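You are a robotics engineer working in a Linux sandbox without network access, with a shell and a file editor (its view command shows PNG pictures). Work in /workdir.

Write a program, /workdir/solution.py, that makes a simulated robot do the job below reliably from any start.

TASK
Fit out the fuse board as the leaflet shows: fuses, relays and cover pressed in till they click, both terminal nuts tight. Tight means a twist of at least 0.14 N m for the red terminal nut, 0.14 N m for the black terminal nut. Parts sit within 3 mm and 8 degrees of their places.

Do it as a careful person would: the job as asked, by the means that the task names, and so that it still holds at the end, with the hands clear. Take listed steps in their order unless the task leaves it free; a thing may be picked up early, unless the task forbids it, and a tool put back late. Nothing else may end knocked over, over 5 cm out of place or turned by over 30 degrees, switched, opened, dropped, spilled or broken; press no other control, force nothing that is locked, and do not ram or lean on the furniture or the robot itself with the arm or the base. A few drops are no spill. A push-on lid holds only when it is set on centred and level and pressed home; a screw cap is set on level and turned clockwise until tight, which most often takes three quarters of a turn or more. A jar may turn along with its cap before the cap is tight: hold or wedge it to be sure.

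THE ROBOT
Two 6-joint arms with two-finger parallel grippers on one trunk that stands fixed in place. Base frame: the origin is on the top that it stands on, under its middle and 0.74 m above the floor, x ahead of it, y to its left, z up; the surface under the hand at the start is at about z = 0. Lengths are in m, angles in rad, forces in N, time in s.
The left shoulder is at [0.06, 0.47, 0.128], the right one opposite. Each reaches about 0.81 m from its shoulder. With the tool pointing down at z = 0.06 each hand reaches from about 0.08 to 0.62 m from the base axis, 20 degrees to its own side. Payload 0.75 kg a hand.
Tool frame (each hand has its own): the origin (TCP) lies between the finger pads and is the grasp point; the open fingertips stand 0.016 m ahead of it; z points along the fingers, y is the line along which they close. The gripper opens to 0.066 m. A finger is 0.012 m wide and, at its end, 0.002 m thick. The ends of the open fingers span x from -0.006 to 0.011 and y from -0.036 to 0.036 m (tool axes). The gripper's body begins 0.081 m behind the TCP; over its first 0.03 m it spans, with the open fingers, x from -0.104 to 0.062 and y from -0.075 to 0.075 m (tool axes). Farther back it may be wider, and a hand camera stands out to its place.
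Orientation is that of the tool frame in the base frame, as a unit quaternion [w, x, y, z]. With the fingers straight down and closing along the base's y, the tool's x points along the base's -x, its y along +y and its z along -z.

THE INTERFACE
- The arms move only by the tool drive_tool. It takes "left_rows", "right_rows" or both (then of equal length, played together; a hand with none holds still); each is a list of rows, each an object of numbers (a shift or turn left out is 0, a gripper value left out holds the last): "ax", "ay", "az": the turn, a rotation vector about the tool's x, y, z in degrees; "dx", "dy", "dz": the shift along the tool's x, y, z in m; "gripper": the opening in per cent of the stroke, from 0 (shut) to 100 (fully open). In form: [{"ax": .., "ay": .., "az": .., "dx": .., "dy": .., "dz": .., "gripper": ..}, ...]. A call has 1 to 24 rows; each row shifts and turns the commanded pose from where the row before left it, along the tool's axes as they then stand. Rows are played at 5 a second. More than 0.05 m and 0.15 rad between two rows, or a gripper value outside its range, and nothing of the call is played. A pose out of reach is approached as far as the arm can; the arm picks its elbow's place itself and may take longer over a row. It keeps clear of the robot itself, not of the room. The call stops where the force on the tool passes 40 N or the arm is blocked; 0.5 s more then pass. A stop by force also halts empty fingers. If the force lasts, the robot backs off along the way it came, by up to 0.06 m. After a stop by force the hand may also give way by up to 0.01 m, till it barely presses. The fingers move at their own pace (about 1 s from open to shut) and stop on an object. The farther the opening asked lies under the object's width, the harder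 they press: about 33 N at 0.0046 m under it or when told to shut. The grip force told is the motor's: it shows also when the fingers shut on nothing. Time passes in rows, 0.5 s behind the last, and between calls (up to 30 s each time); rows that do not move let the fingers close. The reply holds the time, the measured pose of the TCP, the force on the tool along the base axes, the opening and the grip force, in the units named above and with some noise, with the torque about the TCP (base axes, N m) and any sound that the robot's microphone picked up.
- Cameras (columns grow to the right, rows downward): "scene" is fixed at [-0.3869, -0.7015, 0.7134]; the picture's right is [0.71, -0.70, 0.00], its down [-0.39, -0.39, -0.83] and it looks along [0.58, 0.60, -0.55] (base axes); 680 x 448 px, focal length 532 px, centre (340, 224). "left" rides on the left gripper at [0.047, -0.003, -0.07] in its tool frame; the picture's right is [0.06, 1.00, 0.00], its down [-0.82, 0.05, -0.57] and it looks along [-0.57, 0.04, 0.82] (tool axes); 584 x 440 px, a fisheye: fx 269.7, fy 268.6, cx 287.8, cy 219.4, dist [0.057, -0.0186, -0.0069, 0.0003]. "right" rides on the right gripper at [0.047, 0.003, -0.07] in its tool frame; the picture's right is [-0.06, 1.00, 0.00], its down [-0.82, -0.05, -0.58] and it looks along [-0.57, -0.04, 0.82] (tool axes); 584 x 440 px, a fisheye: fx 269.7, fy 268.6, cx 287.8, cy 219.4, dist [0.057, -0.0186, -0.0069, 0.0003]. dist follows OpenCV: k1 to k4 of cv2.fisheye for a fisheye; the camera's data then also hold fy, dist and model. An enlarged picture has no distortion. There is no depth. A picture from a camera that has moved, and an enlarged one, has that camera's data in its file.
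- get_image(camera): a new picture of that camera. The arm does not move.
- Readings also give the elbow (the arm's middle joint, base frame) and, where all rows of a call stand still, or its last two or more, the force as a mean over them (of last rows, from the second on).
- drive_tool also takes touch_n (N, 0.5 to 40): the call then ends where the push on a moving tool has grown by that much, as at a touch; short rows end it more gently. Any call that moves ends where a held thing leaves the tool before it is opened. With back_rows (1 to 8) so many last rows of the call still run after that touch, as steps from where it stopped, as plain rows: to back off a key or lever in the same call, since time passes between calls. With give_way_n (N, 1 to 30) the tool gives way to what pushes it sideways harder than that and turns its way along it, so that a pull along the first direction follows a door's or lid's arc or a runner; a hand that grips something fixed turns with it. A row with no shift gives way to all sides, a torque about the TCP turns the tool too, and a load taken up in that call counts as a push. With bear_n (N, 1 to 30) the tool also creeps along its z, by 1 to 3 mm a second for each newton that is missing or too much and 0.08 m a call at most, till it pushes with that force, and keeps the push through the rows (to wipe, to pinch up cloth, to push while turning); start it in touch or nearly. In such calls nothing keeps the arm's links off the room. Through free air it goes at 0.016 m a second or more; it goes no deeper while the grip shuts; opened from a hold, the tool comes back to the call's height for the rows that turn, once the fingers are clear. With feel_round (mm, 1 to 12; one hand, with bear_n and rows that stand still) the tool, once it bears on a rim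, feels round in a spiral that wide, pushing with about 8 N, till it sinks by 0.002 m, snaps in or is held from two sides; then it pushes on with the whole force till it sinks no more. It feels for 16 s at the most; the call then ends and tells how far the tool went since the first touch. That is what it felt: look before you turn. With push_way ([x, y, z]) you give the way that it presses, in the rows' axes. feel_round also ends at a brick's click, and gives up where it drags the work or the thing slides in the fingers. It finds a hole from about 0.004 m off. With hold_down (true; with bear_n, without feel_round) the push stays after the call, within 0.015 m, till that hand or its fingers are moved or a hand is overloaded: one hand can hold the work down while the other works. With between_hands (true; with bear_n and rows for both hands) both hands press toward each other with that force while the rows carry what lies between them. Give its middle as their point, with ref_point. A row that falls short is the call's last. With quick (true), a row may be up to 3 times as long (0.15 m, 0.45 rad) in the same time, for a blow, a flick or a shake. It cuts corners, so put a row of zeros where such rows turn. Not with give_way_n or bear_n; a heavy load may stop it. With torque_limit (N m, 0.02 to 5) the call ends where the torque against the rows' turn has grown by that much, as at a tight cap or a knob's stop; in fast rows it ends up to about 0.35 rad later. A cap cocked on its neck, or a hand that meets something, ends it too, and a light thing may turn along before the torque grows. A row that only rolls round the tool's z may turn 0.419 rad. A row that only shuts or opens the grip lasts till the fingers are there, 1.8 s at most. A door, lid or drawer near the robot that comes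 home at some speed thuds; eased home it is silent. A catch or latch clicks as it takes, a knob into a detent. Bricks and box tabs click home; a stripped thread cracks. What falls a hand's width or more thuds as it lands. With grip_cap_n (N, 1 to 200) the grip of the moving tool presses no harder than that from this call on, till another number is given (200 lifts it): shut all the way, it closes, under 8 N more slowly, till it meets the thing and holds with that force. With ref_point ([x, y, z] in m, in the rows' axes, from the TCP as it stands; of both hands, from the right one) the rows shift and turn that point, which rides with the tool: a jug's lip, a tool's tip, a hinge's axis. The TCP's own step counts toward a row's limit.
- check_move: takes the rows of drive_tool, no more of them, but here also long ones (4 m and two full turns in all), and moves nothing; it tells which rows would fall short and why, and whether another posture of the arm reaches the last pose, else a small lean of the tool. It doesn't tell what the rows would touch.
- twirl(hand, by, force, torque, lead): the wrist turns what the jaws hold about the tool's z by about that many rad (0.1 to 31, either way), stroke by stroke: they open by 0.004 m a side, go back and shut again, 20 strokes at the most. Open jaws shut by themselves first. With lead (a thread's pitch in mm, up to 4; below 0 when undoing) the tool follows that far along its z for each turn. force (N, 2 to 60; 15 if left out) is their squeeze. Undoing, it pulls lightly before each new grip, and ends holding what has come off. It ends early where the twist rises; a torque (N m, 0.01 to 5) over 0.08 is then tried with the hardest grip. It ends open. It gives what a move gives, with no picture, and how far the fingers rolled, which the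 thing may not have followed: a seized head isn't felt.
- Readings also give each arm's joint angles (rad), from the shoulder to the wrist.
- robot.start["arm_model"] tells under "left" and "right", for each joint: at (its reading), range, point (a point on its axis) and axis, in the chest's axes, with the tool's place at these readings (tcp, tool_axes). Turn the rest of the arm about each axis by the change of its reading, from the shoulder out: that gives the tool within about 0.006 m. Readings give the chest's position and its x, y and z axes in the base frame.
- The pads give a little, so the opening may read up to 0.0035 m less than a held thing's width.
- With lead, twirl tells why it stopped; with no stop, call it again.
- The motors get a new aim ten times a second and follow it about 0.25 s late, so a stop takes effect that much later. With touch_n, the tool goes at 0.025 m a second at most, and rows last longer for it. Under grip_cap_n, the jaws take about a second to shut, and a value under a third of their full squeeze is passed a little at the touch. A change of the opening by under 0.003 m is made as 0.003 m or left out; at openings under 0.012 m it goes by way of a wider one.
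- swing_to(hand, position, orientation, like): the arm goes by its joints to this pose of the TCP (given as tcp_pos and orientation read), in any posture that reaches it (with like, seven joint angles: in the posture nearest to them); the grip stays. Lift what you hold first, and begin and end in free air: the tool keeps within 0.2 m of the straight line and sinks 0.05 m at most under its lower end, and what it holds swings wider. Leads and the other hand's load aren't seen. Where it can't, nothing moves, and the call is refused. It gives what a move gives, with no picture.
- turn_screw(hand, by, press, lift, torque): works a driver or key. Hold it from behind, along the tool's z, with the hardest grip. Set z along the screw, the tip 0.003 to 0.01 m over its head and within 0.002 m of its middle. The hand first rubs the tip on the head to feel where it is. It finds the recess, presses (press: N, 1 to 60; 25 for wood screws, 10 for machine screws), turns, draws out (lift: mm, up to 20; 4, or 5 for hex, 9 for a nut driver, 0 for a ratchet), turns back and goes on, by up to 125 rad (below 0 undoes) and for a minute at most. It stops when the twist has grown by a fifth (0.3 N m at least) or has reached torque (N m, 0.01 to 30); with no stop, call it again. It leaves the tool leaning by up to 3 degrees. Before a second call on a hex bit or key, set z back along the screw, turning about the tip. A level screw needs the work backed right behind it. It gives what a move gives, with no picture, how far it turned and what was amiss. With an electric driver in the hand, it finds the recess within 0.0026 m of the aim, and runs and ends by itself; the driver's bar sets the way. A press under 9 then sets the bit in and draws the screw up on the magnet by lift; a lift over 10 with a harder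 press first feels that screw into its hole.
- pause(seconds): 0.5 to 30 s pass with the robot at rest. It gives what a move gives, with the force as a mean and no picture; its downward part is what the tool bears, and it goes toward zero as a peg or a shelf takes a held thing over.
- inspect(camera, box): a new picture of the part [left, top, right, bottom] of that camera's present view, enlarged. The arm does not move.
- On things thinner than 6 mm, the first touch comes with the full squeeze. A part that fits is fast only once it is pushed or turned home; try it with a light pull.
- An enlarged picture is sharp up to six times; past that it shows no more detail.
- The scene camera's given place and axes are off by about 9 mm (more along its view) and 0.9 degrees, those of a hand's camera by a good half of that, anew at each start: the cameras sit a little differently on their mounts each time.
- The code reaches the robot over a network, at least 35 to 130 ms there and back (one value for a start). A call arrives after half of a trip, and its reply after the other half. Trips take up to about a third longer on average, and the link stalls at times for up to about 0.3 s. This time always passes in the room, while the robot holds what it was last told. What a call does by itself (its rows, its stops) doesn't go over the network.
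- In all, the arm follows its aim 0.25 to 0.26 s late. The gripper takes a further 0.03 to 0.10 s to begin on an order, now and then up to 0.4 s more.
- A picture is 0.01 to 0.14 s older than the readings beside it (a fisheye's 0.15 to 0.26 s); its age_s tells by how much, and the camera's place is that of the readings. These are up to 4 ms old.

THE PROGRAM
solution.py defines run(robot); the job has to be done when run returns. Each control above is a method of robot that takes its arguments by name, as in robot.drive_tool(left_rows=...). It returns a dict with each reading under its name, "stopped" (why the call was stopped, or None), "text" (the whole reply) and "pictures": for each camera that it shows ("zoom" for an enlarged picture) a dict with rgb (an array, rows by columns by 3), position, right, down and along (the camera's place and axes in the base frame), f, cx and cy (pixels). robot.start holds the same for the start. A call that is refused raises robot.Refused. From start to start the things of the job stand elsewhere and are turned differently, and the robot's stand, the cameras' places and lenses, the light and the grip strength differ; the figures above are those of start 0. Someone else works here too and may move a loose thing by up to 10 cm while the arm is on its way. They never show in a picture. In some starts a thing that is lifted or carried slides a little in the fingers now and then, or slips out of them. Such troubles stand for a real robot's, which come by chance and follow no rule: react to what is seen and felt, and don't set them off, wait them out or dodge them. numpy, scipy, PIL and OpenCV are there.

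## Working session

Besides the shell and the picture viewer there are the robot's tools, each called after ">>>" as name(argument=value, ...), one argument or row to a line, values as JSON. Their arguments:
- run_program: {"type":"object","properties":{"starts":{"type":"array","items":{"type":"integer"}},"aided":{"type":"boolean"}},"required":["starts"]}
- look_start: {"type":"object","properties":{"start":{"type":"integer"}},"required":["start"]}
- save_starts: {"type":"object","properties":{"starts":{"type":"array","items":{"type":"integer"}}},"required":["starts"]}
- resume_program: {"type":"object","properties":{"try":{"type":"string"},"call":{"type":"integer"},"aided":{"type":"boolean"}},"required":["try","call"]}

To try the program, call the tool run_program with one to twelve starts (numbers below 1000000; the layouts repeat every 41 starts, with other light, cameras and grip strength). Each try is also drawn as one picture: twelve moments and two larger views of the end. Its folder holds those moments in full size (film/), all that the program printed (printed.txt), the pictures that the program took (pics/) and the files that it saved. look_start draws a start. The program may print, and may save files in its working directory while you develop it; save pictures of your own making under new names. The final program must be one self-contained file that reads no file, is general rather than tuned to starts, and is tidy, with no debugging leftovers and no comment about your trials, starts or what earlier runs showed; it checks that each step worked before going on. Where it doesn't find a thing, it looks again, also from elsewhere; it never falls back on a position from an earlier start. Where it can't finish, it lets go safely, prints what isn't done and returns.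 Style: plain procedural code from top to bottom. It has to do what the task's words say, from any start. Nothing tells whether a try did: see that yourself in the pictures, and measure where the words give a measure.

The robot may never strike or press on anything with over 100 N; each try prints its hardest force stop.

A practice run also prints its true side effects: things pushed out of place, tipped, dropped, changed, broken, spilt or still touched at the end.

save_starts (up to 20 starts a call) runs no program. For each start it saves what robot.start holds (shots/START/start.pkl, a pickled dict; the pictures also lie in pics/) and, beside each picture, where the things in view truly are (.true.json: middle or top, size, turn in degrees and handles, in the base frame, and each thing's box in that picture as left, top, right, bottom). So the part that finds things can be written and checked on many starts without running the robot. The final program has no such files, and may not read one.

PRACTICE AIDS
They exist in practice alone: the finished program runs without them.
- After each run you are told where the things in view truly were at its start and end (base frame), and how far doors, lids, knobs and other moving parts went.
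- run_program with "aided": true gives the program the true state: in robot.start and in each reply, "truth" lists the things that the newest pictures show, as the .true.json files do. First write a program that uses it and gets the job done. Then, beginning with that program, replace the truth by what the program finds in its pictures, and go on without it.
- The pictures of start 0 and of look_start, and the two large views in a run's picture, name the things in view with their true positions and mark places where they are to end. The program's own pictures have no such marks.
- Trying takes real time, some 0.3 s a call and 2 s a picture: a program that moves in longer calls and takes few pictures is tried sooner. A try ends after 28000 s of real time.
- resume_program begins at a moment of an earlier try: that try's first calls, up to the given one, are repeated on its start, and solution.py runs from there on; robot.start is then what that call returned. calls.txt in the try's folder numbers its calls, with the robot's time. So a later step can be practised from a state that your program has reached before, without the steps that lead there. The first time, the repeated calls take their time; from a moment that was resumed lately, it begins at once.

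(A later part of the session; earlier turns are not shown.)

```bash
cd /workdir/src; cat p5*.py
```

```text
# ---------------------------------------------------------------- calibration on the board

def misfits(arm, sightings, values):
    """How badly a place of the board and a set of the arm's errors explain each sighting."""
    joints, errors = np.array([s.joints for s in sightings]), values[3:]
    tools = tool_pose(arm, joints, errors)
    objects = np.where(np.array([s.of_board for s in sightings])[:, None, None], on_table(*values[:3]), tools)
    seen = tools @ arm.mount @ from_twist(errors[MOUNT]) @ np.array([s.seen for s in sightings])
    return np.einsum("nij,nj->ni", np.array([s.weight for s in sightings]), to_twist(inverse(seen) @ objects))


def calibrate(job):
    """Find the board's place and the arms' errors that best explain all sightings of the board and the fingers."""
    values = np.r_[job.board_place, job.arms[0].errors, job.arms[1].errors]
    prior = np.r_[1, 1, 1, ERROR_SPREAD ** -2, ERROR_SPREAD ** -2]
    for tolerated in (1000, 15, 5):
        normal, pull = np.diag(prior), -prior * np.r_[0, 0, 0, values[3:]]
        for arm, own in zip(job.arms, (np.r_[0:25], np.r_[0:3, 25:47])):
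            sightings = [s for s in job.sightings if s.arm is arm]
            if sightings:
                now = misfits(arm, sightings, values[own])
                slopes = np.stack([misfits(arm, sightings, values[own] + 1e-6 * e) - now for e in np.eye(25)], -1) / 1e-6
                trust = 1 / (1 + (length(now) / tolerated) ** 2)
                normal[np.ix_(own, own)] += np.einsum("n,nki,nkj->ij", trust, slopes, slopes)
                pull[own] -= np.einsum("n,nki,nk->i", trust, slopes, now)
        values = values + np.linalg.solve(normal, pull)
    job.board_place, job.board = values[:3], on_table(*values[:3])
    job.arms[0].errors, job.arms[1].errors = values[3:].reshape(2, -1)


def add_sighting(job, view, fit, of_board):
    floor = np.diag(np.r_[[0.08 * DEG] * 3, [0.3 * MM if of_board else 0.1 * MM] * 3] ** 2)
    doubt = 4 * inverse(fit.knowledge + np.eye(6)) + floor
    job.sightings.append(Record(arm=view.arm, joints=view.joints, of_board=of_board,
                                seen=inverse(view.pose) @ fit.pose, weight=np.linalg.cholesky(inverse(doubt)).T))


def sight_fingers(job, view):
    """Calibrate the camera's mount on the open fingers."""
    model, shot, tool = finger_model(view.width), (view, view.grey, np.ones_like(view.free)), tool_pose(view.arm, view.joints)
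    depth, turn = grid(np.arange(-15, 16, 3) * MM, np.array([-1.5, 0, 1.5]) * DEG)
    fits = [fit_edges(model, guess, [shot], [6, 4, 3, 2, 1.5], np.r_[[0.02] * 3, [0.005] * 3], 0.1)
            for guess in search_edges(model, tool @ shift(z=depth) @ spin(Z, turn), shot, 44)]
    best = max(fits, key=lambda fit: fit.matched)
    if best.share > 0.6:
        add_sighting(job, view, best, False)
    return best


def board_shot(job, view):
    """A view with the parts that may hide the board masked out."""
    free = view.free.copy()
    for part in job.parts:
        if part.pose is not None and part.kind is not COVER:
            pose = tool_pose(view.arm, view.joints) @ view.arm.in_hand if part is view.arm.held else part.pose
            paint_hull(free, pixels_of(view, carry(pose, part.kind.skin)), 0, 2)
    return view, view.grey, free


def fit_board(job, view, wide=False):
    """Where the board is as this view has it, or None."""
    shot = board_shot(job, view)

    def best_fit(guesses):
        fits = [fit_edges(BOARD, guess, [shot], [5, 4, 3, 3, 2, 2, 1.5], np.r_[[0.05] * 3, [0.02] * 3]) for guess in guesses]
        return max(fits, key=lambda fit: fit.matched * fit.share)

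    if len(visible_edges(BOARD, job.board, view, shot[2]).pixels) < (330 if wide else 140):
        return None
    if wide:
        height, yaw = grid(np.arange(-2, 3) * 0.008, np.arange(-4, 5) * 2 * DEG)
        best = best_fit(search_edges(BOARD_OUTLINE, job.board @ shift(z=height) @ spin(Z, yaw), shot, 44, 4))
        best = best_fit(best.pose @ shift(x=np.array([-0.033, 0, 0.033])))
    else:
        best = best_fit([job.board, *search_edges(BOARD, [job.board], shot, 8)])
    return best if best.share > 0.62 and best.matched > 100 else None


# ---------------------------------------------------------------- maps of the table

MAP_STEP = 0.003
MAP_X, MAP_Y = np.arange(-0.1, 0.72, MAP_STEP), np.arange(-0.62, 0.68, MAP_STEP)


def table_map(views, images, height):
    """The views' images laid on a level plane and merged; rows run along x and columns along y."""
    points = np.stack(np.meshgrid(MAP_X, MAP_Y, [height], indexing="ij"), -1)[:, :, 0]
    total, weights = 0, 0
    for view, image in zip(views, images):
        pixels = pixels_of(view, points)
        weight = sample(view.free, pixels) * unit(view.pose[:3, 3] - points)[..., 2] ** 6
        total, weights = total + weight * sample(image, pixels), weights + weight
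    return (total / (weights + 0.002)).astype(np.float32)


def best_rectangle(evidence, size, yaws, region):
    """The place and turn at which a rectangle stands out most from its surroundings in a table map."""
    x, y = np.meshgrid(MAP_X, MAP_Y, indexing="ij")
    allowed = (x > region[0]) & (x < region[1]) & (y > region[2]) & (y < region[3])
    reach = np.arange(-70, 71) * MAP_STEP
    best = -np.inf, None
    for yaw in yaws:
        along = np.abs(reach[:, None] * np.cos(yaw) + reach * np.sin(yaw)) - size[0] / 2
        across = np.abs(reach * np.cos(yaw) - reach[:, None] * np.sin(yaw)) - size[1] / 2
        beyond = np.maximum(along, across)
        inside, around = beyond < 0, (beyond > 0) & (beyond < 0.02)
        kernel = (inside / inside.sum() - 0.7 * around / around.sum()).astype(np.float32)
        scores = np.where(allowed, cv2.filter2D(evidence, -1, kernel), -np.inf)
        if scores.max() > best[0]:
            best = scores.max(), np.array([x.flat[scores.argmax()], y.flat[scores.argmax()], yaw])
    return best


def darkness(view):
    return np.clip((np.percentile(view.grey, 80) - view.grey) / 0.8, 0, 1)


def centred_on_print(views, sheet):
    """Slide the leaflet sideways until its four columns of pictures lie where the views show them."""
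    across, up = np.meshgrid(np.arange(-0.28, 0.281, 0.004), np.arange(0.03, 0.25, 0.008))
    spots = carry(sheet, np.stack([across, up, 0 * up], -1))
    shades = np.array([sample(darkness(view), pixels_of(view, spots)) for view in views])
    weights = np.array([sample(view.free, pixels_of(view, spots)) * (unit(view.pose[:3, 3] - spots) @ sheet[:3, 2]) ** 2
                        for view in views])
    profile = (weights * shades).sum((0, 1)) / (weights.sum((0, 1)) + 0.1)
    scores = np.convolve(profile, 0.3 - np.cos(np.linspace(-4 * np.pi, 4 * np.pi, 103)), "valid")
    return sheet @ shift(x=across[0, 51 + scores.argmax()])


def find_leaflet(job, views):
    """Find the leaning plane on which the views agree about the print, and the sheet's place along it."""
    across, up = np.meshgrid(np.arange(-0.48, 0.48, 0.008), np.arange(0.025, 0.28, 0.008))
    points = np.stack([across, up, 0 * up], -1)
    prints = [np.clip(blur(view.grey, 2) - blur(view.grey, 7), -0.15, 0.15) * (blur(view.free, 7) > 0.97) for view in views]

    def agreement(x, yaw):
        spots = carry(on_table(x, 0, yaw) @ LEAFLET_SHEET, points)
        seen = np.array([sample(image, pixels_of(view, spots)) for view, image in zip(views, prints)])
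        columns = ((seen.sum(0) ** 2 - (seen ** 2).sum(0)) / np.maximum((seen != 0).sum(0), 1)).sum(0)
        return np.convolve(columns, np.ones(52), "same")

    x, yaw = 0.6, -90 * DEG
    for step, count in ((0.014, 10), (0.004, 3)):
        steps = np.arange(-count, count + 1) * step
        x, yaw = max(zip(*grid(x + steps, yaw + 3.5 * steps[np.abs(steps) < 0.08])), key=lambda place: agreement(*place).max())
    sums = agreement(x, yaw)
    sheet = on_table(x, 0, yaw) @ shift(x=across[0, sums > 0.95 * sums.max()].mean()) @ LEAFLET_SHEET
    job.fixtures["leaflet"], job.leaflet_found = (centred_on_print(views, sheet), [LEAFLET_SOLID]), True


# ---------------------------------------------------------------- looking around

def sight_board(job, view):
    """Let a view improve the calibration, if the board or the open fingers show in it."""
    seen = [sighting.of_board for sighting in job.sightings if sighting.arm is view.arm]
    if seen.count(False) < 3 and view.width > 0.06:
        sight_fingers(job, view)
        calibrate(job)
        place_view(view)
    if "board" not in job.fixtures:
        evidence = table_map([view], [darkness(view)], 0.02)
        _, job.board_place = best_rectangle(evidence, (0.28, 0.144), np.arange(-126, -53, 3) * DEG, (0.15, 0.5, -0.3, 0.3))
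        job.board = on_table(*job.board_place)
    fit = fit_board(job, view, wide=seen.count(True) < 3)
    if fit is not None:
        add_sighting(job, view, fit, True)
        calibrate(job)
        job.fixtures["board"] = job.board, BOARD_SOLIDS + RACK_SOLIDS
        place_view(view)
    return fit


def glance(job, arm, target, distance, slants, unlike=(), room=0.02):
    """Look at a point from the handiest free place, and from another side than the given views. None if there is none."""
    joints, eyes = viewpoints(arm, target, distance, slants)
    costs = effort(arm.joints, joints) + 0.3 / (joint_room(joints) + 0.2)
    for view in unlike:
        costs += 60 * np.maximum(unit(eyes - target) @ unit(view.pose[:3, 3] - target) - 0.75, 0)
    obstacles, order = obstacles_for(job, arm, planning=True), np.argsort(costs)
    for first in range(0, len(order), 40):
        some = order[first:first + 40]
        sight_lines = target + np.linspace(0.03 / distance, 1, 14)[:, None] * (eyes[some] - target)[:, None]
        free = clearance(arm, joints[some], STROKE, obstacles, load_of(arm)) > room
        free &= (gaps(sight_lines, 0, obstacles) > 0.004) | (gaps(target[None, None], 0, obstacles, -1) < -0.012)
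        for goal in joints[some[free]]:
            if allowed(arm, [arm.rest, goal + ELBOW_SLACK]):
                use(job, arm)
                travel(job, arm, goal, None if arm.held else STROKE)
                view = look(arm)
                sight_board(job, view)
                view.balanced, view.blobs, view.target = balanced(job, view), {}, target
                return view
    return None


def survey(job):
    """Calibrate both arms on the board and find the leaflet. Returns the views taken."""
    job.fixtures = {"leaflet": (on_table(0.47, 0, -90 * DEG) @ LEAFLET_SHEET, [LEAFLET_SOLID * [2.5, 1, 1]]),
                    "unseen": (np.eye(4), [box(300, 0, 400, 700, -70, 70)])}
    views = []
    for arm in job.arms:
        own = []
        for _ in range(9):
            seen = sum(sighting.of_board and sighting.arm is arm for sighting in job.sightings)
            if seen >= 4:
                break
            target = job.board[:3, 3] + [0, 0, 0.03] if seen else np.r_[job.random.normal([0.3, -0.03], 0.02 * len(own)), 0]
            view = glance(job, arm, target, 0.23 if seen else 0.35, [10, 25, 40] if seen else [5, 15], own[-3:])
            own += [view] if view else []
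        if seen < 2:
            raise Setback(f"the {arm.name} hand's camera does not find the board")
        views += own + [glance(job, arm, np.array([0.56, 0.08 * arm.side, 0.08]), 0.36, [35, 50])]
    views = [view for view in views if view]
    for view in views:
        place_view(view)
    find_leaflet(job, views)
    del job.fixtures["unseen"]
    return views
```

```bash
cd /workdir/src; cat p6*.py
```

```text
# ---------------------------------------------------------------- finding the parts

HUES = {"red": 2, "orange": 23, "yellow": 49, "green": 131, "blue": -138, "cream": 47, "black": 0, "clear": -165}
DIRECTIONS = circle(0, 0, 1)
PRINT_WIDTH = 0.009


def balanced(job, view):
    """A view's picture in shares of the bare table's colour."""
    pixels = np.stack(grid(*[np.arange(0, size, 5.0) for size in view.grey.shape[::-1]]), -1)
    x, y, _ = carry(inverse(job.board), point_at_height(view, pixels, 0)).T
    bare = ((sample(view.free, pixels) > 0.9) & (np.abs(x + 0.05) < 0.55) & (np.abs(y + 0.05) < 0.3)
            & ((np.abs(x + 0.1) > 0.27) | (np.abs(y) > 0.085)))
    colours = sample(view.rgb, pixels[bare] if bare.sum() > 100 else pixels)
    return (view.rgb / np.median(colours[colours.sum(1) >= np.median(colours.sum(1))], 0)).astype(np.float32)


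def chroma(image, colour):
    """Each pixel's colour as a complex number that is real for the given hue, and its brightness."""
    red, green, blue = np.moveaxis(blur(image, 0.9 if colour in ("cream", "clear") else 0.5), -1, 0)
    return (red - (green + blue) / 2 + 0.866j * (green - blue)) * np.exp(-1j * HUES[colour] * DEG), (red + green + blue) / 3


def outline_image(view, colour):
    """A picture that rises from a part of this colour toward its surroundings."""
    tint, level = chroma(view.balanced, colour)
    if colour == "black":
        return 2 * level
    own = tint.real - np.minimum(np.abs(tint.imag), np.maximum(tint.real, 0)) * (colour != "clear")
    return (own * {"green": -2.4, "cream": -6, "clear": -12}.get(colour, -1.5)).astype(np.float32)


def likeness(image, colour):
    """How strongly each pixel shows a colour, and which pixels count as having it."""
    tint, level = chroma(image, colour)
    level = np.maximum(level, 0.12)
    tint /= level + 0.1
    along, aside = tint.real.astype(np.float32), np.abs(tint.imag)
    if colour == "black":
        shade = -np.log(level)
        sharp = np.hypot(*np.gradient(blur(shade, 0.6))) > 0.1
        bulk = grown(opened(closed(level < 0.55, 2), 3), 1)
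        return shade, (level < 0.55) & (np.abs(tint) < 0.13) & grown(sharp, 1) & bulk
    if colour == "cream":
        return 5 * along, (along > 0.06) & (aside < 0.6 * along) & (level > 0.35) & ~grown(np.abs(tint) > 0.3, 3)
    return along, (along > 0.3) & (aside < (0.5 if colour in ("green", "blue") else 0.2) * along)


def paint_solid(mask, view, pose, solid, value, grow):
    """Paint a box as the fisheye bends it."""
    x, y, z = np.linspace(*solid, 2 if length(solid[1] - solid[0]) < 0.06 else 7).T
    for x_span in zip(x, x[1:]):
        for y_span in zip(y, y[1:]):
            corners = carry(inverse(view.pose) @ pose, np.stack(grid(x_span, y_span, z[[0, -1]]), -1))
            if (unit(corners)[:, 2] > 0.2).all():
                paint_hull(mask, project(view.lens, corners), value, grow)


def open_pixels(job, view, colour):
    """Where a part of this colour can be told from the fingers and the fixed things."""
    free, (sheet, _) = view.free.copy(), job.fixtures["leaflet"]
    solids = {"black": BOARD_SOLIDS[:3] + HOUSINGS, "clear": BOARD_SOLIDS[:2], "cream": RACK_SOLIDS + BOARD_SOLIDS[-4:]}.get(colour, BOARD_SOLIDS[-4:])
    for solid in solids:
        paint_solid(free, view, job.board, solid, 0, 2)
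    for pose in np.concatenate([foot_plates(arm) for arm in job.arms]) if colour == "black" else ():
        paint_solid(free, view, pose, FOOT_PLATE, 0, 1)
    if job.leaflet_found:
        paint_solid(free, view, sheet, LEAFLET_FACE, 0, 0)
    return free


def blobs_in(job, view, colour):
    """Patches of a colour that are about as large as a part, with their extents in all directions."""
    strength, mask = likeness(view.balanced, colour)
    free = open_pixels(job, view, colour)
    mask = closed(mask & (free > 0), 2) if colour == "black" else opened(closed(mask & (free > 0), 1), 1)
    if colour in FUSE_COLOURS:
        bridged = closed(mask, int(PRINT_WIDTH / 2 * view.lens.focal[0] / max(view.pose[2, 3] - 0.03, 0.13)))
        mask |= bridged & grown(view.balanced.min(2) > 0.55, 2)
    blobs = []
    for contour in cv2.findContours(mask.astype(np.uint8), cv2.RETR_EXTERNAL, cv2.CHAIN_APPROX_SIMPLE)[0]:
        hull, (left, top, width, height) = cv2.convexHull(contour), cv2.boundingRect(contour)
        spot = point_at_height(view, [left + (width - 1) / 2, top + (height - 1) / 2], 0.012)
        scale = length(spot - view.pose[:3, 3]) / view.lens.focal[0]
        if cv2.contourArea(hull) * scale ** 2 < 120 * MM ** 2 or max(width, height) * scale > 0.07 or scale > 2.3 * MM:
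            continue
        corner = np.maximum([left - 6, top - 6], 0)
        crop = np.s_[corner[1]:top + height + 6, corner[0]:left + width + 6]
        values, usable = strength[crop], free[crop] > 0
        own = cv2.fillConvexPoly(np.zeros(values.shape, np.uint8), hull - corner, 1) > 0
        ring = grown(own, 4) & ~grown(own, 2) & usable
        inside, outside = np.median(values[own]), np.median(values[ring]) if ring.any() else np.inf
        if inside - outside < 0.22 or colour == "black" and np.percentile(values[own], 85) < 1.08:
            continue
        fine = blur(cv2.resize(values, None, fx=3, fy=3), 2)
        brink = (np.hypot(*np.gradient(fine)) > 0.03 * (inside - outside)) & (cv2.Laplacian(fine, -1) < 0)
        brink &= np.kron(grown(own, 1) & usable, np.ones((3, 3), bool)) & (fine > 0.3 * inside + 0.7 * outside)
        if brink.sum() < 30:
            continue
        outline = (np.argwhere(brink)[:, ::-1] - 1) / 3 + corner
        reach = outline @ DIRECTIONS.T
        whole = sample(free, outline[reach.argmax(0)] + 2 * DIRECTIONS) > 0.99
        blobs.append(Record(view=view, extents=reach.max(0) + 0.2, whole=whole,
                            scale=scale, spot=spot, ray=unit(spot - view.pose[:3, 3])))
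    return blobs


def meeting_point(blobs):
    """The point nearest to the blobs' lines of sight; one line alone meets the usual height of a part."""
    across = [np.eye(3) - np.outer(blob.ray, blob.ray) for blob in blobs]
    level = np.diag([0, 0, 0.003])
    return np.linalg.solve(sum(across) + level, sum(a @ blob.spot for a, blob in zip(across, blobs)) + level @ blobs[0].spot)


def group_blobs(blobs):
    """Sets of blobs from different views that show the same thing, the best attested first."""
    groups = []
    while True:
        best = []
        for index, first in enumerate(blobs):
            for second in blobs[index + 1:]:
                if second.view is not first.view and length(second.spot - first.spot) < 0.06:
                    point = meeting_point([first, second])
                    near = {id(b.view): b for b in blobs if length(np.cross(b.ray, point - b.spot)) < 4 * MM + 2.5 * b.scale}
                    if -0.006 < point[2] < 0.055 and len(near) > len(best):
                        best = list(near.values())
        if len(best) < 2:
            return groups
        groups.append(best)
        blobs = [blob for blob in blobs if not any(blob is taken for taken in best)]


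def outline_misfit(kind, blobs, poses):
    """Move each pose to where the blobs put it; return the poses and how badly their outlines then fit, in mm."""
    poses = poses.copy()
    for _ in range(2):
        normal, pull, misfit = np.eye(3) * 3000, 0, 0
        for blob in blobs:
            ways = DIRECTIONS[blob.whole]
            gap = blob.extents[blob.whole] - (pixels_of(blob.view, carry(poses, kind.hull)) @ ways.T).max(1)
            gap -= kind.model.rounding / blob.scale
            move = gap @ ways @ inverse(ways.T @ ways + 0.1 * np.eye(2))
            misfit += np.minimum(np.abs(gap - move @ ways.T), 5).sum(1)
            middle = poses[:, :3, 3].mean(0)
            slopes = (pixels_of(blob.view, middle + 1e-5 * np.eye(3)) - pixels_of(blob.view, middle[None])) / 1e-5 @ ways.T
            normal, pull = normal + slopes @ slopes.T, pull + gap @ slopes.T
        poses[:, :3, 3] += pull @ inverse(normal)
    return poses, misfit / max(sum(blob.whole.sum() * MM / blob.scale for blob in blobs), 1)


def rest_poses(kind, yaws):
    """The ways a kind lies on the table, about the middle of its body."""
    return spin(Z, np.array(yaws) * DEG) @ shift(z=-kind.rest[2, 3]) @ kind.rest


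def distance_from_others(job, colour, points):
    things = [*job.fixtures.values(), *((part.pose, part.kind.solids) for part in job.parts
                                        if part.pose is not None and part.colour != colour)]
    return gaps(points[None], 0, [obstacle(pose, solid) for pose, solids in things for solid in solids], -1)[0]


def laid_flat(kind, pose):
    """The nearest pose in which a part lies on the table on one of its faces."""
    up = pose[2, :3]
    face = up * (np.abs(up) == np.abs(up).max())
    pose = pose @ from_twist(np.r_[unit(np.cross(face, up)) * np.arccos(min(length(face), 1)), 0, 0, 0])
    return shift(z=-carry(pose, kind.skin)[:, 2].min()) @ pose


def fit_outlines(job, kind, blobs, in_the_open):
    """The pose of the body that best explains some blobs, and its misfit in mm. Lying at rest is preferred."""
    middle = shift(*meeting_point(blobs))
    poses, misfits = outline_misfit(kind, blobs, middle @ rest_poses(kind, np.arange(0, 180, 180 if kind is NUT else 2)))
    resting = poses[misfits.argmin()]
    misfit = misfits.min() + max(abs(resting[2, 3] - kind.rest[2, 3]) / MM - 3, 0) / 8
    if resting[2, 3] - kind.rest[2, 3] < (3 if kind is FUSE else 5) * MM:
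        resting[2, 3] += 0.75 * (kind.rest[2, 3] - resting[2, 3])
    lenience = 0.12 if kind is FUSE and not in_the_open else 0.6
    if misfit < 0.15 + lenience:
        return resting, misfit
    turns = from_twist(np.c_[Rotation.random(1500, job.random).as_rotvec(), np.zeros((1500, 3))])
    poses, misfits = outline_misfit(kind, blobs, np.concatenate([middle @ turns, resting[None]]))
    for spread in (8, 4, 2, 1):
        best = poses[np.argsort(misfits)[:8]]
        twists = job.random.normal(0, np.r_[[spread * DEG] * 3, 0, 0, 0], (240, 6))
        poses, misfits = outline_misfit(kind, blobs, np.concatenate([best, np.repeat(best, 30, 0) @ from_twist(twists)]))
    return (poses[misfits.argmin()], misfits.min() + lenience) if misfits.min() + lenience < misfit else (resting, misfit)


def leg_evidence(kind, pose, blobs):
    """Whether the views show (above 0) or deny the edges of a part's blades or pins in this pose."""
    rises = [np.zeros(20)]
    for blob in blobs:
        view, shown = blob.view, outline_misfit(kind, [blob], pose[None])[0][0]
        beside = view.free.copy()
        paint_hull(beside, pixels_of(view, carry(shown, box_corners(kind.solids[0]))), 0, 2)
        edges = visible_edges(kind.legs, shown, view, beside)
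        if len(edges.pixels):
            across, along = edges.across[:, None], edges.across[:, None, ::-1] * [1, -1]
            line = edges.pixels[:, None] + np.arange(-3, 3.1)[:, None] * across
            profiles = [sample(view.balanced, line + k * along) for k in (-1.5, 0, 1.5)]
            steps = length(sum(profiles)[:, 2:] - sum(profiles)[:, :-2]) / 3
            sharpness = steps.max(1) - steps.min(1) - 0.5 * length(profiles[0] - profiles[2]).mean(1)
            rises.append(np.clip(sharpness, 0, 0.25) - 0.045)
    return np.concatenate(rises).mean()


def choose_end(job, kind, pose, blobs):
    """Turn a fitted body so that its legs are where the views and the ground allow. Also tells how sure that is."""
    poses = pose @ kind.ends
    ground = [obstacle(job.board, solid) for solid in job.fixtures["board"][1]]
    room = gaps(carry(poses, kind.skin), 0, ground) / MM
    scores = np.array([leg_evidence(kind, pose, blobs) for pose in poses]) - 0.02 * np.maximum(np.abs(room) - 4, 0)
    if kind is not FUSE:
        scores += 0.1 * poses[:, 2, 2]
    return poses[scores.argmax()], np.diff(np.sort(scores))[-1]


def standing_relay(job, blobs):
    """The pose of the black relay if it stands where the blobs are. They take in its shadow, so its edges are traced."""
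    views = [blob.view for blob in sorted(blobs, key=lambda blob: blob.scale / (blob.whole.mean() + 0.01))[:3]]
    shots = [(view, outline_image(view, "black"), open_pixels(job, view, "black")) for view in views]
    trials = [[fit_edges(RELAY.model, start, [shot], [3, 2, 2, 1.5], np.r_[0.005, 0.005, 0.1, 0.003, 0.003, 0.001], 0.12, np.eye(4))
               for shot in shots for start in search_edges(RELAY.model, [guess], shot, 8)]
              for guess in on_table(*meeting_point(blobs)[:2], np.arange(0, 180, 15) * DEG) @ RELAY.rest]
    good = max(([fit for fit in fits if fit.share > 0.7] for fits in trials), key=lambda fits: sum(fit.matched for fit in fits))
    if len(good) < 2 or sum(fit.matched for fit in good) < 110:
        return None
    twists = [to_twist(inverse(good[0].pose) @ fit.pose) for fit in good]
    return good[0].pose @ from_twist(np.average(twists, 0, [fit.matched for fit in good]))


def identify(job, colour, blobs):
    """Which kind of part a group of blobs shows and how it lies, or None. What leans on nothing must lie flat."""
    kinds = {kind.name: kind for named, kind, _ in STEPS if named == colour}.values()
    in_the_open = distance_from_others(job, colour, meeting_point(blobs)[None]) > 0.026
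    pose, misfit, kind = standing_relay(job, blobs) if colour == "black" else None, 0.5, RELAY
    if pose is None:
        pose, misfit, kind = min(((*fit_outlines(job, kind, blobs, in_the_open), kind) for kind in kinds), key=lambda fit: fit[1])
    if misfit > (2.0 if colour in ("black", "cream") else 3.5):
        return None
    pose, sureness = choose_end(job, kind, pose, blobs)
    pose = shift(z=max(-carry(pose, kind.skin)[:, 2].min() - 0.5 * MM, 0)) @ pose
    edges = carry(pose, np.vstack([kind.model.edges, kind.legs.edges])[:, :3])
    flat = in_the_open or distance_from_others(job, colour, edges) > 0.005
    return Record(kind=kind, pose=laid_flat(kind, pose) if flat else pose, flat=flat, misfit=misfit,
                  sureness=sureness * (misfit < 1.4), scale=sorted(blob.scale for blob in blobs)[1])


def cached_blobs(job, view, colour):
    if colour not in view.blobs:
        view.blobs[colour] = blobs_in(job, view, colour)
    return view.blobs[colour]


def points_at(blob, part):
    return part.pose is not None and length(np.cross(blob.ray, part.pose[:3, 3] - blob.spot)) < 0.014


def in_plain_sight(job, view, part):
    eye, middle = view.pose[:3, 3], part.pose[:3, 3]
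    pixels = pixels_of(view, carry(part.pose, part.kind.hull))
    return length(eye - middle) < 0.25 and sample(open_pixels(job, view, part.colour), pixels).mean() > 0.6


def update_parts(job, views):
    """Bring the places of the loose parts up to date with some views. A part that has gone loses its place."""
    for colour in list(HUES)[:-1]:
        parts = [part for part in job.parts if part.colour == colour]
        loose = [part for part in parts if not part.fitted]
        blobs = [blob for view in views for blob in cached_blobs(job, view, colour)] if loose else []
        blobs = [blob for blob in blobs if not any(part.fitted and points_at(blob, part) for part in parts)]
        finds = [find for find in (identify(job, colour, group) for group in group_blobs(blobs)) if find]
        for part in loose:
            if part.pose is not None:
                same = [find for find in finds if length(find.pose[:3, 3] - part.pose[:3, 3]) < 0.018]
                finds = [find for find in finds if not any(find is other for other in same)]
                if same and same[0].scale < max(part.scale, 0.9 * MM):
                    part.pose = None
                    finds.append(Record(**{**vars(same[0]), "misfit": 0}))
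                elif not same and in_plain_sight(job, views[-1], part) and not any(
                        points_at(blob, part) for blob in cached_blobs(job, views[-1], colour)):
                    part.pose = None
        for find in sorted(finds, key=lambda find: find.misfit):
            for part in loose:
                if part.pose is None and part.kind is find.kind:
                    part.pose, part.flat, part.sureness, part.scale = find.pose, find.flat, find.sureness, find.scale
                    part.seen_from = views[-1].pose
                    break
    cover = job.parts[-1]
    if cover.pose is None or length(views[-1].target - cover.pose[:3, 3]) < 0.03:
        find_cover(job, cover, views)


def find_cover(job, cover, views):
    """Find the clear cover by its tint, and measure it by its outline."""
    shots = [(view, outline_image(view, "clear"), open_pixels(job, view, "clear")) for view in views]
    tints = [np.clip(-image, -0.3, 0.6) * free * (view.balanced[..., 1] > 0.45) for view, image, free in shots]
    score, place = best_rectangle(table_map(views, tints, 0.03), (0.207, 0.127), np.arange(0, 180, 3) * DEG, (0, 0.65, -0.62, 0.62))
    fit = fit_edges(COVER.model, on_table(*place) @ COVER.rest, shots, [12, 8, 5, 4, 3, 2, 2], np.r_[0.003, 0.003, 0.1, 0.02, 0.02, 0.002], 0.06)
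    if score > 0.25 and fit.matched > 150 and fit.share > 0.4:
        cover.pose, cover.sureness, cover.seen_from = fit.pose, 1.0, views[-1].pose
    else:
        cover.pose = None


def search(job, wanted, views, centre=None):
    """Look over the table, the least seen places first, until the wanted parts have been found."""
    spots = np.stack(grid(np.arange(-0.04, 0.62, 0.03), np.arange(-0.52, 0.6, 0.03), [0.01]), -1)
    worth = (gaps(spots[:, None], 0, obstacles_for(job, job.arms[0], planning=True)) > 0).astype(float)
    if centre is not None:
        worth *= 1 + 20 * (length(spots - centre) < 0.12)
    nearness = np.exp(-(length(spots[:, None] - spots) / 0.11) ** 2)
    views = list(views)
    for _ in range(26):
        if views:
            update_parts(job, views)
        if all(part.pose is not None for part in wanted):
            return
        seen = sum((sample(view.free, pixels_of(view, spots)) * (length(spots - view.pose[:3, 3]) < 0.5) for view in views), 0)
        target = spots[(nearness @ (worth * 0.45 ** seen) * (worth > 0)).argmax()]
        worth *= 1 - 0.7 * np.exp(-(length(spots - target) / 0.06) ** 2)
        near = [view for view in views if length(view.target - target) < 0.1]
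        view = look_at(job, target, 0.32, [10, 25], near, 0.03)
        views += [view] if view else []


def look_at(job, target, distance, slants, unlike, room, arm=None):
    """Glance at a point with the given or else the nearer arm, or with the other if that one cannot."""
    for arm in sorted(job.arms, key=lambda other: (other is not arm, -other.side * (target[1] + 0.04))):
        view = glance(job, arm, target, distance, slants, unlike, room)
        if view:
            return view
    return None


def examine(job, part):
    """Look closely at a part from different sides until it is clear how it lies."""
    views, target = [], part.pose[:3, 3]
    for _ in range(5):
        view = look_at(job, target, 0.26 if part.kind is COVER else 0.16, [12, 27, 42], views[-2:], 0.01, views[0].arm if views else None)
        views += [view] if view else []
        if len(views) > 1:
            update_parts(job, views[-3:])
            if part.pose is None:
                return search(job, [part], views[-2:], target)
            if part.seen_from is views[-1].pose and part.sureness > 0.05 and length(part.pose[:3, 3] - target) < 0.04:
                return
            target = part.pose[:3, 3]
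```

```bash
cd /workdir/src; cat p7*.py p9*.py
```

```text
# ---------------------------------------------------------------- planning a grip
# A grip is the tool's pose in the part's frame.

PAD_END = np.array([4.5, 0, 16.3]) * MM
PAD_POINTS = PAD_END + np.stack(grid(np.linspace(-4, 4, 5), [0], -np.arange(1, 22, 2)), -1) * MM
PAD_PLACES = np.stack(grid(np.arange(-10.5, 10.6, 1.5), [0], np.arange(-10, 12.1, 1)), -1) * MM
APPROACH = 0.035


def grip_turns(across, leans):
    """Turns of the tool: about the part's z, and then leaning (camera upward at positive angles)."""
    across, leans = grid(np.array(across) * DEG, np.array(leans) * DEG)
    return spin(Z, across) @ spin(Y, np.pi + leans)


def fitting_turns(kind):
    """The turns of the tool with which a kind is put on the board, and what each costs."""
    across = np.array({NUT.name: np.arange(0, 360, 30), COVER.name: [0, 180]}.get(kind.name, np.arange(0, 360, 90)))
    leans = np.array({FUSE.name: [-10, 0, 10, 20, 28, *range(36, 52, 3)], NUT.name: [0]}.get(kind.name, [-20, -10, 0, 10, 20, 30, 40, 48]))
    turned, leant = grid(across, leans)
    costs = 0.04 * np.abs(leant - 3) if kind is not FUSE else 0.1 * np.maximum(leant - 42, 0) + 1.5 * (turned % 180 == 90)
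    return grip_turns(across, leans), costs


def jaw_span(kind, grip):
    """The line in a part on which the fingers close, and where on it the pads meet the part."""
    way = grip[:3, 1] if kind is NUT else np.round(grip[:3, 1])
    if way[2] and kind is FUSE:
        return way, np.sort(kind.skin @ way)[[0, -1]]
    return way, np.array([-1, 1]) * (kind.half[0] if kind is NUT else np.abs(way) @ kind.half)


def held_width(kind, grip):
    return np.ptp(jaw_span(kind, grip)[1])


def posture_cost(joints):
    return 0.15 / np.maximum(joint_room(joints), 1e-3)


def firm_grips(kind, turn):
    """The grips with one turn of the tool at which both pads bear on the part, and their costs."""
    way, span = jaw_span(kind, turn)
    grips = shift(*way * span.mean()) @ turn @ shift(*(PAD_PLACES - PAD_END).T)
    counts = []
    for end in span:
        pads = carry(grips, PAD_POINTS + [0, end - span.mean(), 0]) - end * way
        touching = (np.abs(pads) < kind.half - 0.7 * MM).all(2)
        if kind is FUSE and end * way[2] < 0:
            on_blade = touching & (np.abs(np.abs(pads[..., 1]) - BLADE_Y * MM) < 4 * MM)
            counts += [2 * (on_blade & (side * pads[..., 0] > 0)).sum(1) for side in (-1, 1)]
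        counts.append(touching.sum(1))
    count = np.min(counts, 0)
    middle = (pads * touching[..., None]).sum(1) / np.maximum(counts[-1], 1)[:, None]
    costs = 40 / np.maximum(count, 1) + length(0.8 * grips[:, :2, 3] if kind is NUT else 0.3 * middle[:, :2]) / MM
    return grips[count >= 7], costs[count >= 7]


def best_grip(kind, turn, start, goal, obstacles, worth):
    """The best grip for one turn of the tool, if any costs less than it is worth; with the room for the fingers in mm."""
    grips, costs = firm_grips(kind, turn)
    best, width = Record(cost=worth, grip=None), held_width(kind, turn)
    for spare, extra in ((0.012, 0), (0.006, 1)):
        closing = np.vstack([finger_spheres(width + gap)[:160] for gap in (0, spare)])
        at_start, at_goal = np.vstack([closing, finger_spheres(width + spare) - [0, 0, 0.012, 0]]), finger_spheres(width + 0.005)
        lowest = np.minimum(*(carry(pose @ grips, closing[:, :3])[..., 2].min(1) for pose in (start, goal)))
        order = np.argsort(costs)
        for some in np.array_split(order[lowest[order] > 1.1 * MM], 6):
            if len(some) and costs[some[0]] + extra < best.cost:
                room = gaps(carry(start @ grips[some], at_start[:, :3]), at_start[:, 3], obstacles, -1) / MM
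                later = gaps(carry(goal @ grips[some], at_goal[:, :3]), at_goal[:, 3], obstacles, -1) / MM
                tightness = 0.8 * np.maximum(4 - room, 0) + 2 * np.maximum(2 - room, 0) + 0.8 * np.maximum(4 - later, 0)
                total = np.where((room > -0.5) & (later > 1.5), costs[some] + extra + tightness, np.inf)
                if total.min() < best.cost:
                    best = Record(cost=total.min(), grip=grips[some[total.argmin()]], opening=width + spare, room=room[total.argmin()])
    return best


def failures_like(part, tools):
    """How often the fingers have failed to get a part from about these poses of the tool."""
    return sum((tools[:, :3, 2] @ failed[:3, 2] > 0.96) & (np.abs(tools[:, :3, 1] @ failed[:3, 1]) > 0.96)
               & (length(tools[:, :3, 3] - failed[:3, 3]) < 0.03) for failed in part.failed_grips)


def cramp(arm, route):
    """The cost of postures that bring the hand near the arm's own foot; infinite if the robot won't go there."""
    return next((cost for cost, slack in ((0, 1), (4, 0), (8, -0.5)) if allowed(arm, [arm.rest, *route + slack * ELBOW_SLACK])), np.inf)


def plan_move(job, part, start, goals, turns, turn_costs):
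    """The best arm, grip and goal for taking a part from one pose to one of some others, or None."""
    kind, options = part.kind, []
    for arm in job.arms:
        at_start = solve_joints(arm, start @ turns @ shift(z=-0.012))
        for goal in goals:
            at_goal = solve_joints(arm, goal @ turns @ shift(z=-0.012))
            costs = turn_costs + posture_cost(at_start) + posture_cost(at_goal) + 0.1 * effort(at_start, at_goal)
            costs += 2 * np.maximum((start @ turns)[:, 2, 2] + 0.75, 0) + 2 * np.maximum((goal @ turns)[:, 2, 2] + 0.75, 0)
            usable = (costs < 12) & ((start @ turns)[:, 2, 2] < -0.4) & ((goal @ turns)[:, 2, 2] < -0.4)
            costs += 4 * failures_like(part, start @ turns)
            options += [(costs[index], arm, goal, turns[index]) for index in np.flatnonzero(usable)]
    around = {arm.name: obstacles_for(job, arm, part, planning=True) for arm in job.arms}
    best = Record(cost=np.inf)
    for cost, arm, goal, turn in sorted(options, key=lambda option: option[0]):
        if cost + (1.7 if kind is NUT else 1.2) > best.cost:
            break
        obstacles = around[arm.name] + [obstacle(pose, leg) for pose in (start, goal) for leg in kind.solids[1:] if kind is COVER]
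        plan = best_grip(kind, turn, start, goal, obstacles, best.cost - cost)
        if plan.grip is not None:
            pick, place = start @ plan.grip, goal @ plan.grip
            joints = solve_joints(arm, np.array([pick, pick @ shift(z=-APPROACH), shift(z=0.04) @ pick, place, shift(z=0.05) @ place]))
            room = clearance(arm, joints, plan.opening, obstacles, fingers=False)
            if joint_room(joints).min() > 0.03 and (room > [0.005, 0.005, 0.005, 0.014, 0.014]).all():
                plan.cost += cost + cramp(arm, joints[[1, 0, 2]]) + cramp(arm, joints[[4, 3]])
                if plan.cost < best.cost:
                    best = Record(**vars(plan), arm=arm, part=part, turn=turn, start=start, goal=goal)
    return best if np.isfinite(best.cost) else None


def seats(job, part):
    return job.board @ shift(*np.array(part.seat) * MM) @ spin(Z, np.arange(0, 360, 30 if part.kind is NUT else 180) * DEG)


def plan_fitting(job, part, start):
    return plan_move(job, part, start, seats(job, part), *fitting_turns(part.kind))


def free_places(job, part, rest):
    """Poses on the table, turned all ways, with room for the part and the fingers."""
    spots = np.stack(grid(np.arange(0.1, 0.52, 0.025), np.arange(-0.45, 0.46, 0.025), [0.045]), -1)
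    radius = length(carry(rest, part.kind.skin)[:, :2]).max() + (0.005 if part.kind is COVER else 0.035)
    ring = np.c_[np.vstack([circle(0, 0, radius), circle(0, 0, radius / 2, 8)]), np.full(32, -0.04)]
    spots = spots[gaps(spots[:, None] + ring, 0, obstacles_for(job, job.arms[0], part, planning=True), -1) > 0]
    return (shift(*spots.T[:2])[:, None] @ spin(Z, np.arange(0, 360, 30) * DEG) @ rest).reshape(-1, 4, 4)


def plan_lifts(job, part, rolls):
    """The ways to lift a part, with the fingers square to it or rolled sideways; a fuse also from head to blade tip."""
    turns = grip_turns(np.arange(0, 360, 30 if part.kind is NUT else 90), np.arange(-180, 180, 10))
    if part.kind is FUSE:
        turns = np.concatenate([turns, spin(X, 90 * DEG) @ grip_turns([0, 180], np.arange(-180, 180, 10))])
    turns = (turns[:, None] @ spin(X, np.array(rolls) * DEG)).reshape(-1, 4, 4)
    plans = (plan_move(job, part, part.pose, [shift(z=0.05) @ part.pose], turn[None], 0)
             for turn in turns[(part.pose @ turns)[:, 2, 2] < -0.4])
    return [plan for plan in plans if plan]


def plan_placing(job, part, rest, lifts):
    """A move that leaves a part in some attitude on a free place; if at rest, on one from which it can be fitted."""
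    kind, (turns, costs) = part.kind, fitting_turns(part.kind)
    places = free_places(job, part, rest)
    ease = np.full(len(places), 50.0)
    for arm in job.arms:
        at_seat = np.min([posture_cost(solve_joints(arm, seat @ turns)) for seat in seats(job, part)], 0)
        tools = (places @ inverse(rest) @ kind.rest)[:, None] @ turns
        ease = np.minimum(ease, (posture_cost(solve_joints(arm, tools)) + at_seat + costs + 50 * (tools[..., 2, 2] > -0.6)).min(1))
    ease += 3 * length(places[:, :3, 3] - part.pose[:3, 3]) + job.random.uniform(0, 0.6, len(places))
    ease += 8 * np.maximum(np.abs(places[:, 1, 3]) - 0.3, 0)
    plans = []
    for place in places[np.argsort(ease)[:40]] if lifts else ():
        plan = plan_move(job, part, part.pose, place @ spin(Z, np.arange(2) * np.pi), np.array([lift.turn for lift in lifts]), 0)
        onward = plan and (plan_fitting(job, part, place) if rest is kind.rest else plan)
        plans += [(plan.cost + 2 * onward.cost, plan)] if onward else []
        if len(plans) == 4:
            break
    return min(plans, key=lambda rated: rated[0])[1] if plans else None


def plan_setting_down(job, part):
    """A move that brings a part nearer to being fitted: to rest, on its side, or just out of a tight place as it lies."""
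    lifts = plan_lifts(job, part, [0])
    for rest in part.kind.rests:
        plan = plan_placing(job, part, rest, [lift for lift in lifts if lift.cost < 7])
        if plan:
            return plan
    lifts = sorted(lifts + plan_lifts(job, part, [] if part.kind is NUT else [-15, 15]), key=lambda lift: lift.cost)
    drop = max(carry(part.pose, part.kind.skin)[:, 2].min() - 0.003, 0)
    return plan_placing(job, part, shift(*-part.pose[:2, 3], -drop) @ part.pose, lifts[:5])


# ---------------------------------------------------------------- the job

def name_of(part):
    return f"the {part.colour} {part.kind.name}"


def fit_part(job, part):
    locate(job, part)
    if stands_in_seat(job, part):
        press_with_fingertips(job, part)
    if part.fitted:
        return
    plan = fetch(job, part)
    part.fitted = put_in(job, plan.arm, plan.goal)
    if part.kind is NUT:
        screw_down(plan.arm, plan.goal)
        part.fitted = True
    let_go(plan.arm)
    part.pose = plan.goal
    if not part.fitted:
        press_with_fingertips(job, part)
    if not part.fitted:
        raise Setback("it does not click in")


def unlatched(job):
    """How many of the parts that had clicked in have been heard to come out again."""
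    return sum(part.fitted and part.kind is not NUT for part in job.parts) - latched(job.arms[0])


def check_fitted(job, near):
    """Go over the parts that had clicked in, the nearest first, until the one that has come loose is found."""
    for part in sorted(job.parts, key=lambda part: length(part.pose[:3, 3] - near) if part.fitted else 0):
        if part.fitted and part.kind is not NUT and unlatched(job) > 0:
            part.fitted = False
            try:
                if part.kind is FUSE:
                    examine(job, part)
            finally:
                part.fitted = part.pose is not None and stands_in_seat(job, part)
            if part.fitted:
                press_with_fingertips(job, part)


def free_hands(job):
    """After a setback: put a held part back where it was taken, note a lost one, and lift the hands clear."""
    for arm in job.arms:
        part, tool = arm.held, tool_pose(arm)
        try:
            if holds(arm):
                if tool[2, 3] < 0.1:
                    rise(arm, 0.03)
                set_down(job, arm, arm.plan.start)
            elif part is not None:
                part.pose, part.last_place, arm.held = None, tool[:3, 3] * [1, 1, 0], None
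                set_fingers(arm, arm.plan.opening)
                rise(arm, 0.03)
        except Setback as setback:
            print(f"Could not put {name_of(part)} back: {setback}.")


def persist(job, what, step, tries):
    """Do a step, and try again after a setback. Tells whether it worked."""
    while tries > 0:
        tries -= 1
        try:
            if not any(arm.held for arm in job.arms):
                step()
                return True
        except (Setback, job.robot.Refused, ValueError) as setback:
            print(f"Setback with {what}: {setback}.")
            tries -= 4 * isinstance(setback, Lost)
        free_hands(job)
    return False


def make_job(robot):
    sounds = []
    parts = [Record(colour=colour, kind=kind, seat=seat, pose=None, last_place=None, fitted=False, scale=1, sureness=0,
                    flat=True, seen_from=None, failed_grips=[]) for colour, kind, seat in STEPS]
    return Record(robot=robot, arms=[make_arm(robot, "left", 1, sounds), make_arm(robot, "right", -1, sounds)], parts=parts,
                  sightings=[], board_place=np.zeros(3), leaflet_found=False, random=np.random.default_rng(0))


def run(robot):
    job = make_job(robot)
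    going = persist(job, "the first look round", lambda: search(job, job.parts, survey(job)), 3)
    for _ in range(len(job.parts) + 4):
        part = next((part for part in job.parts if not part.fitted), None)
        if not going or part is None:
            break
        going = (persist(job, name_of(part), lambda: part.fitted or fit_part(job, part), 10)
                 and persist(job, "a loose part", lambda: check_fitted(job, part.pose[:3, 3]), 2))
    for arm in job.arms:
        persist(job, f"the {arm.name} arm's way back", lambda: travel(job, arm, arm.rest), 3)
    undone = [name_of(part) for part in job.parts if not part.fitted] + ["a part that has come loose"] * (unlatched(job) > 0)
    print(f"Not done: {', '.join(undone)}." if undone else "The fuse board is fitted out.")
```

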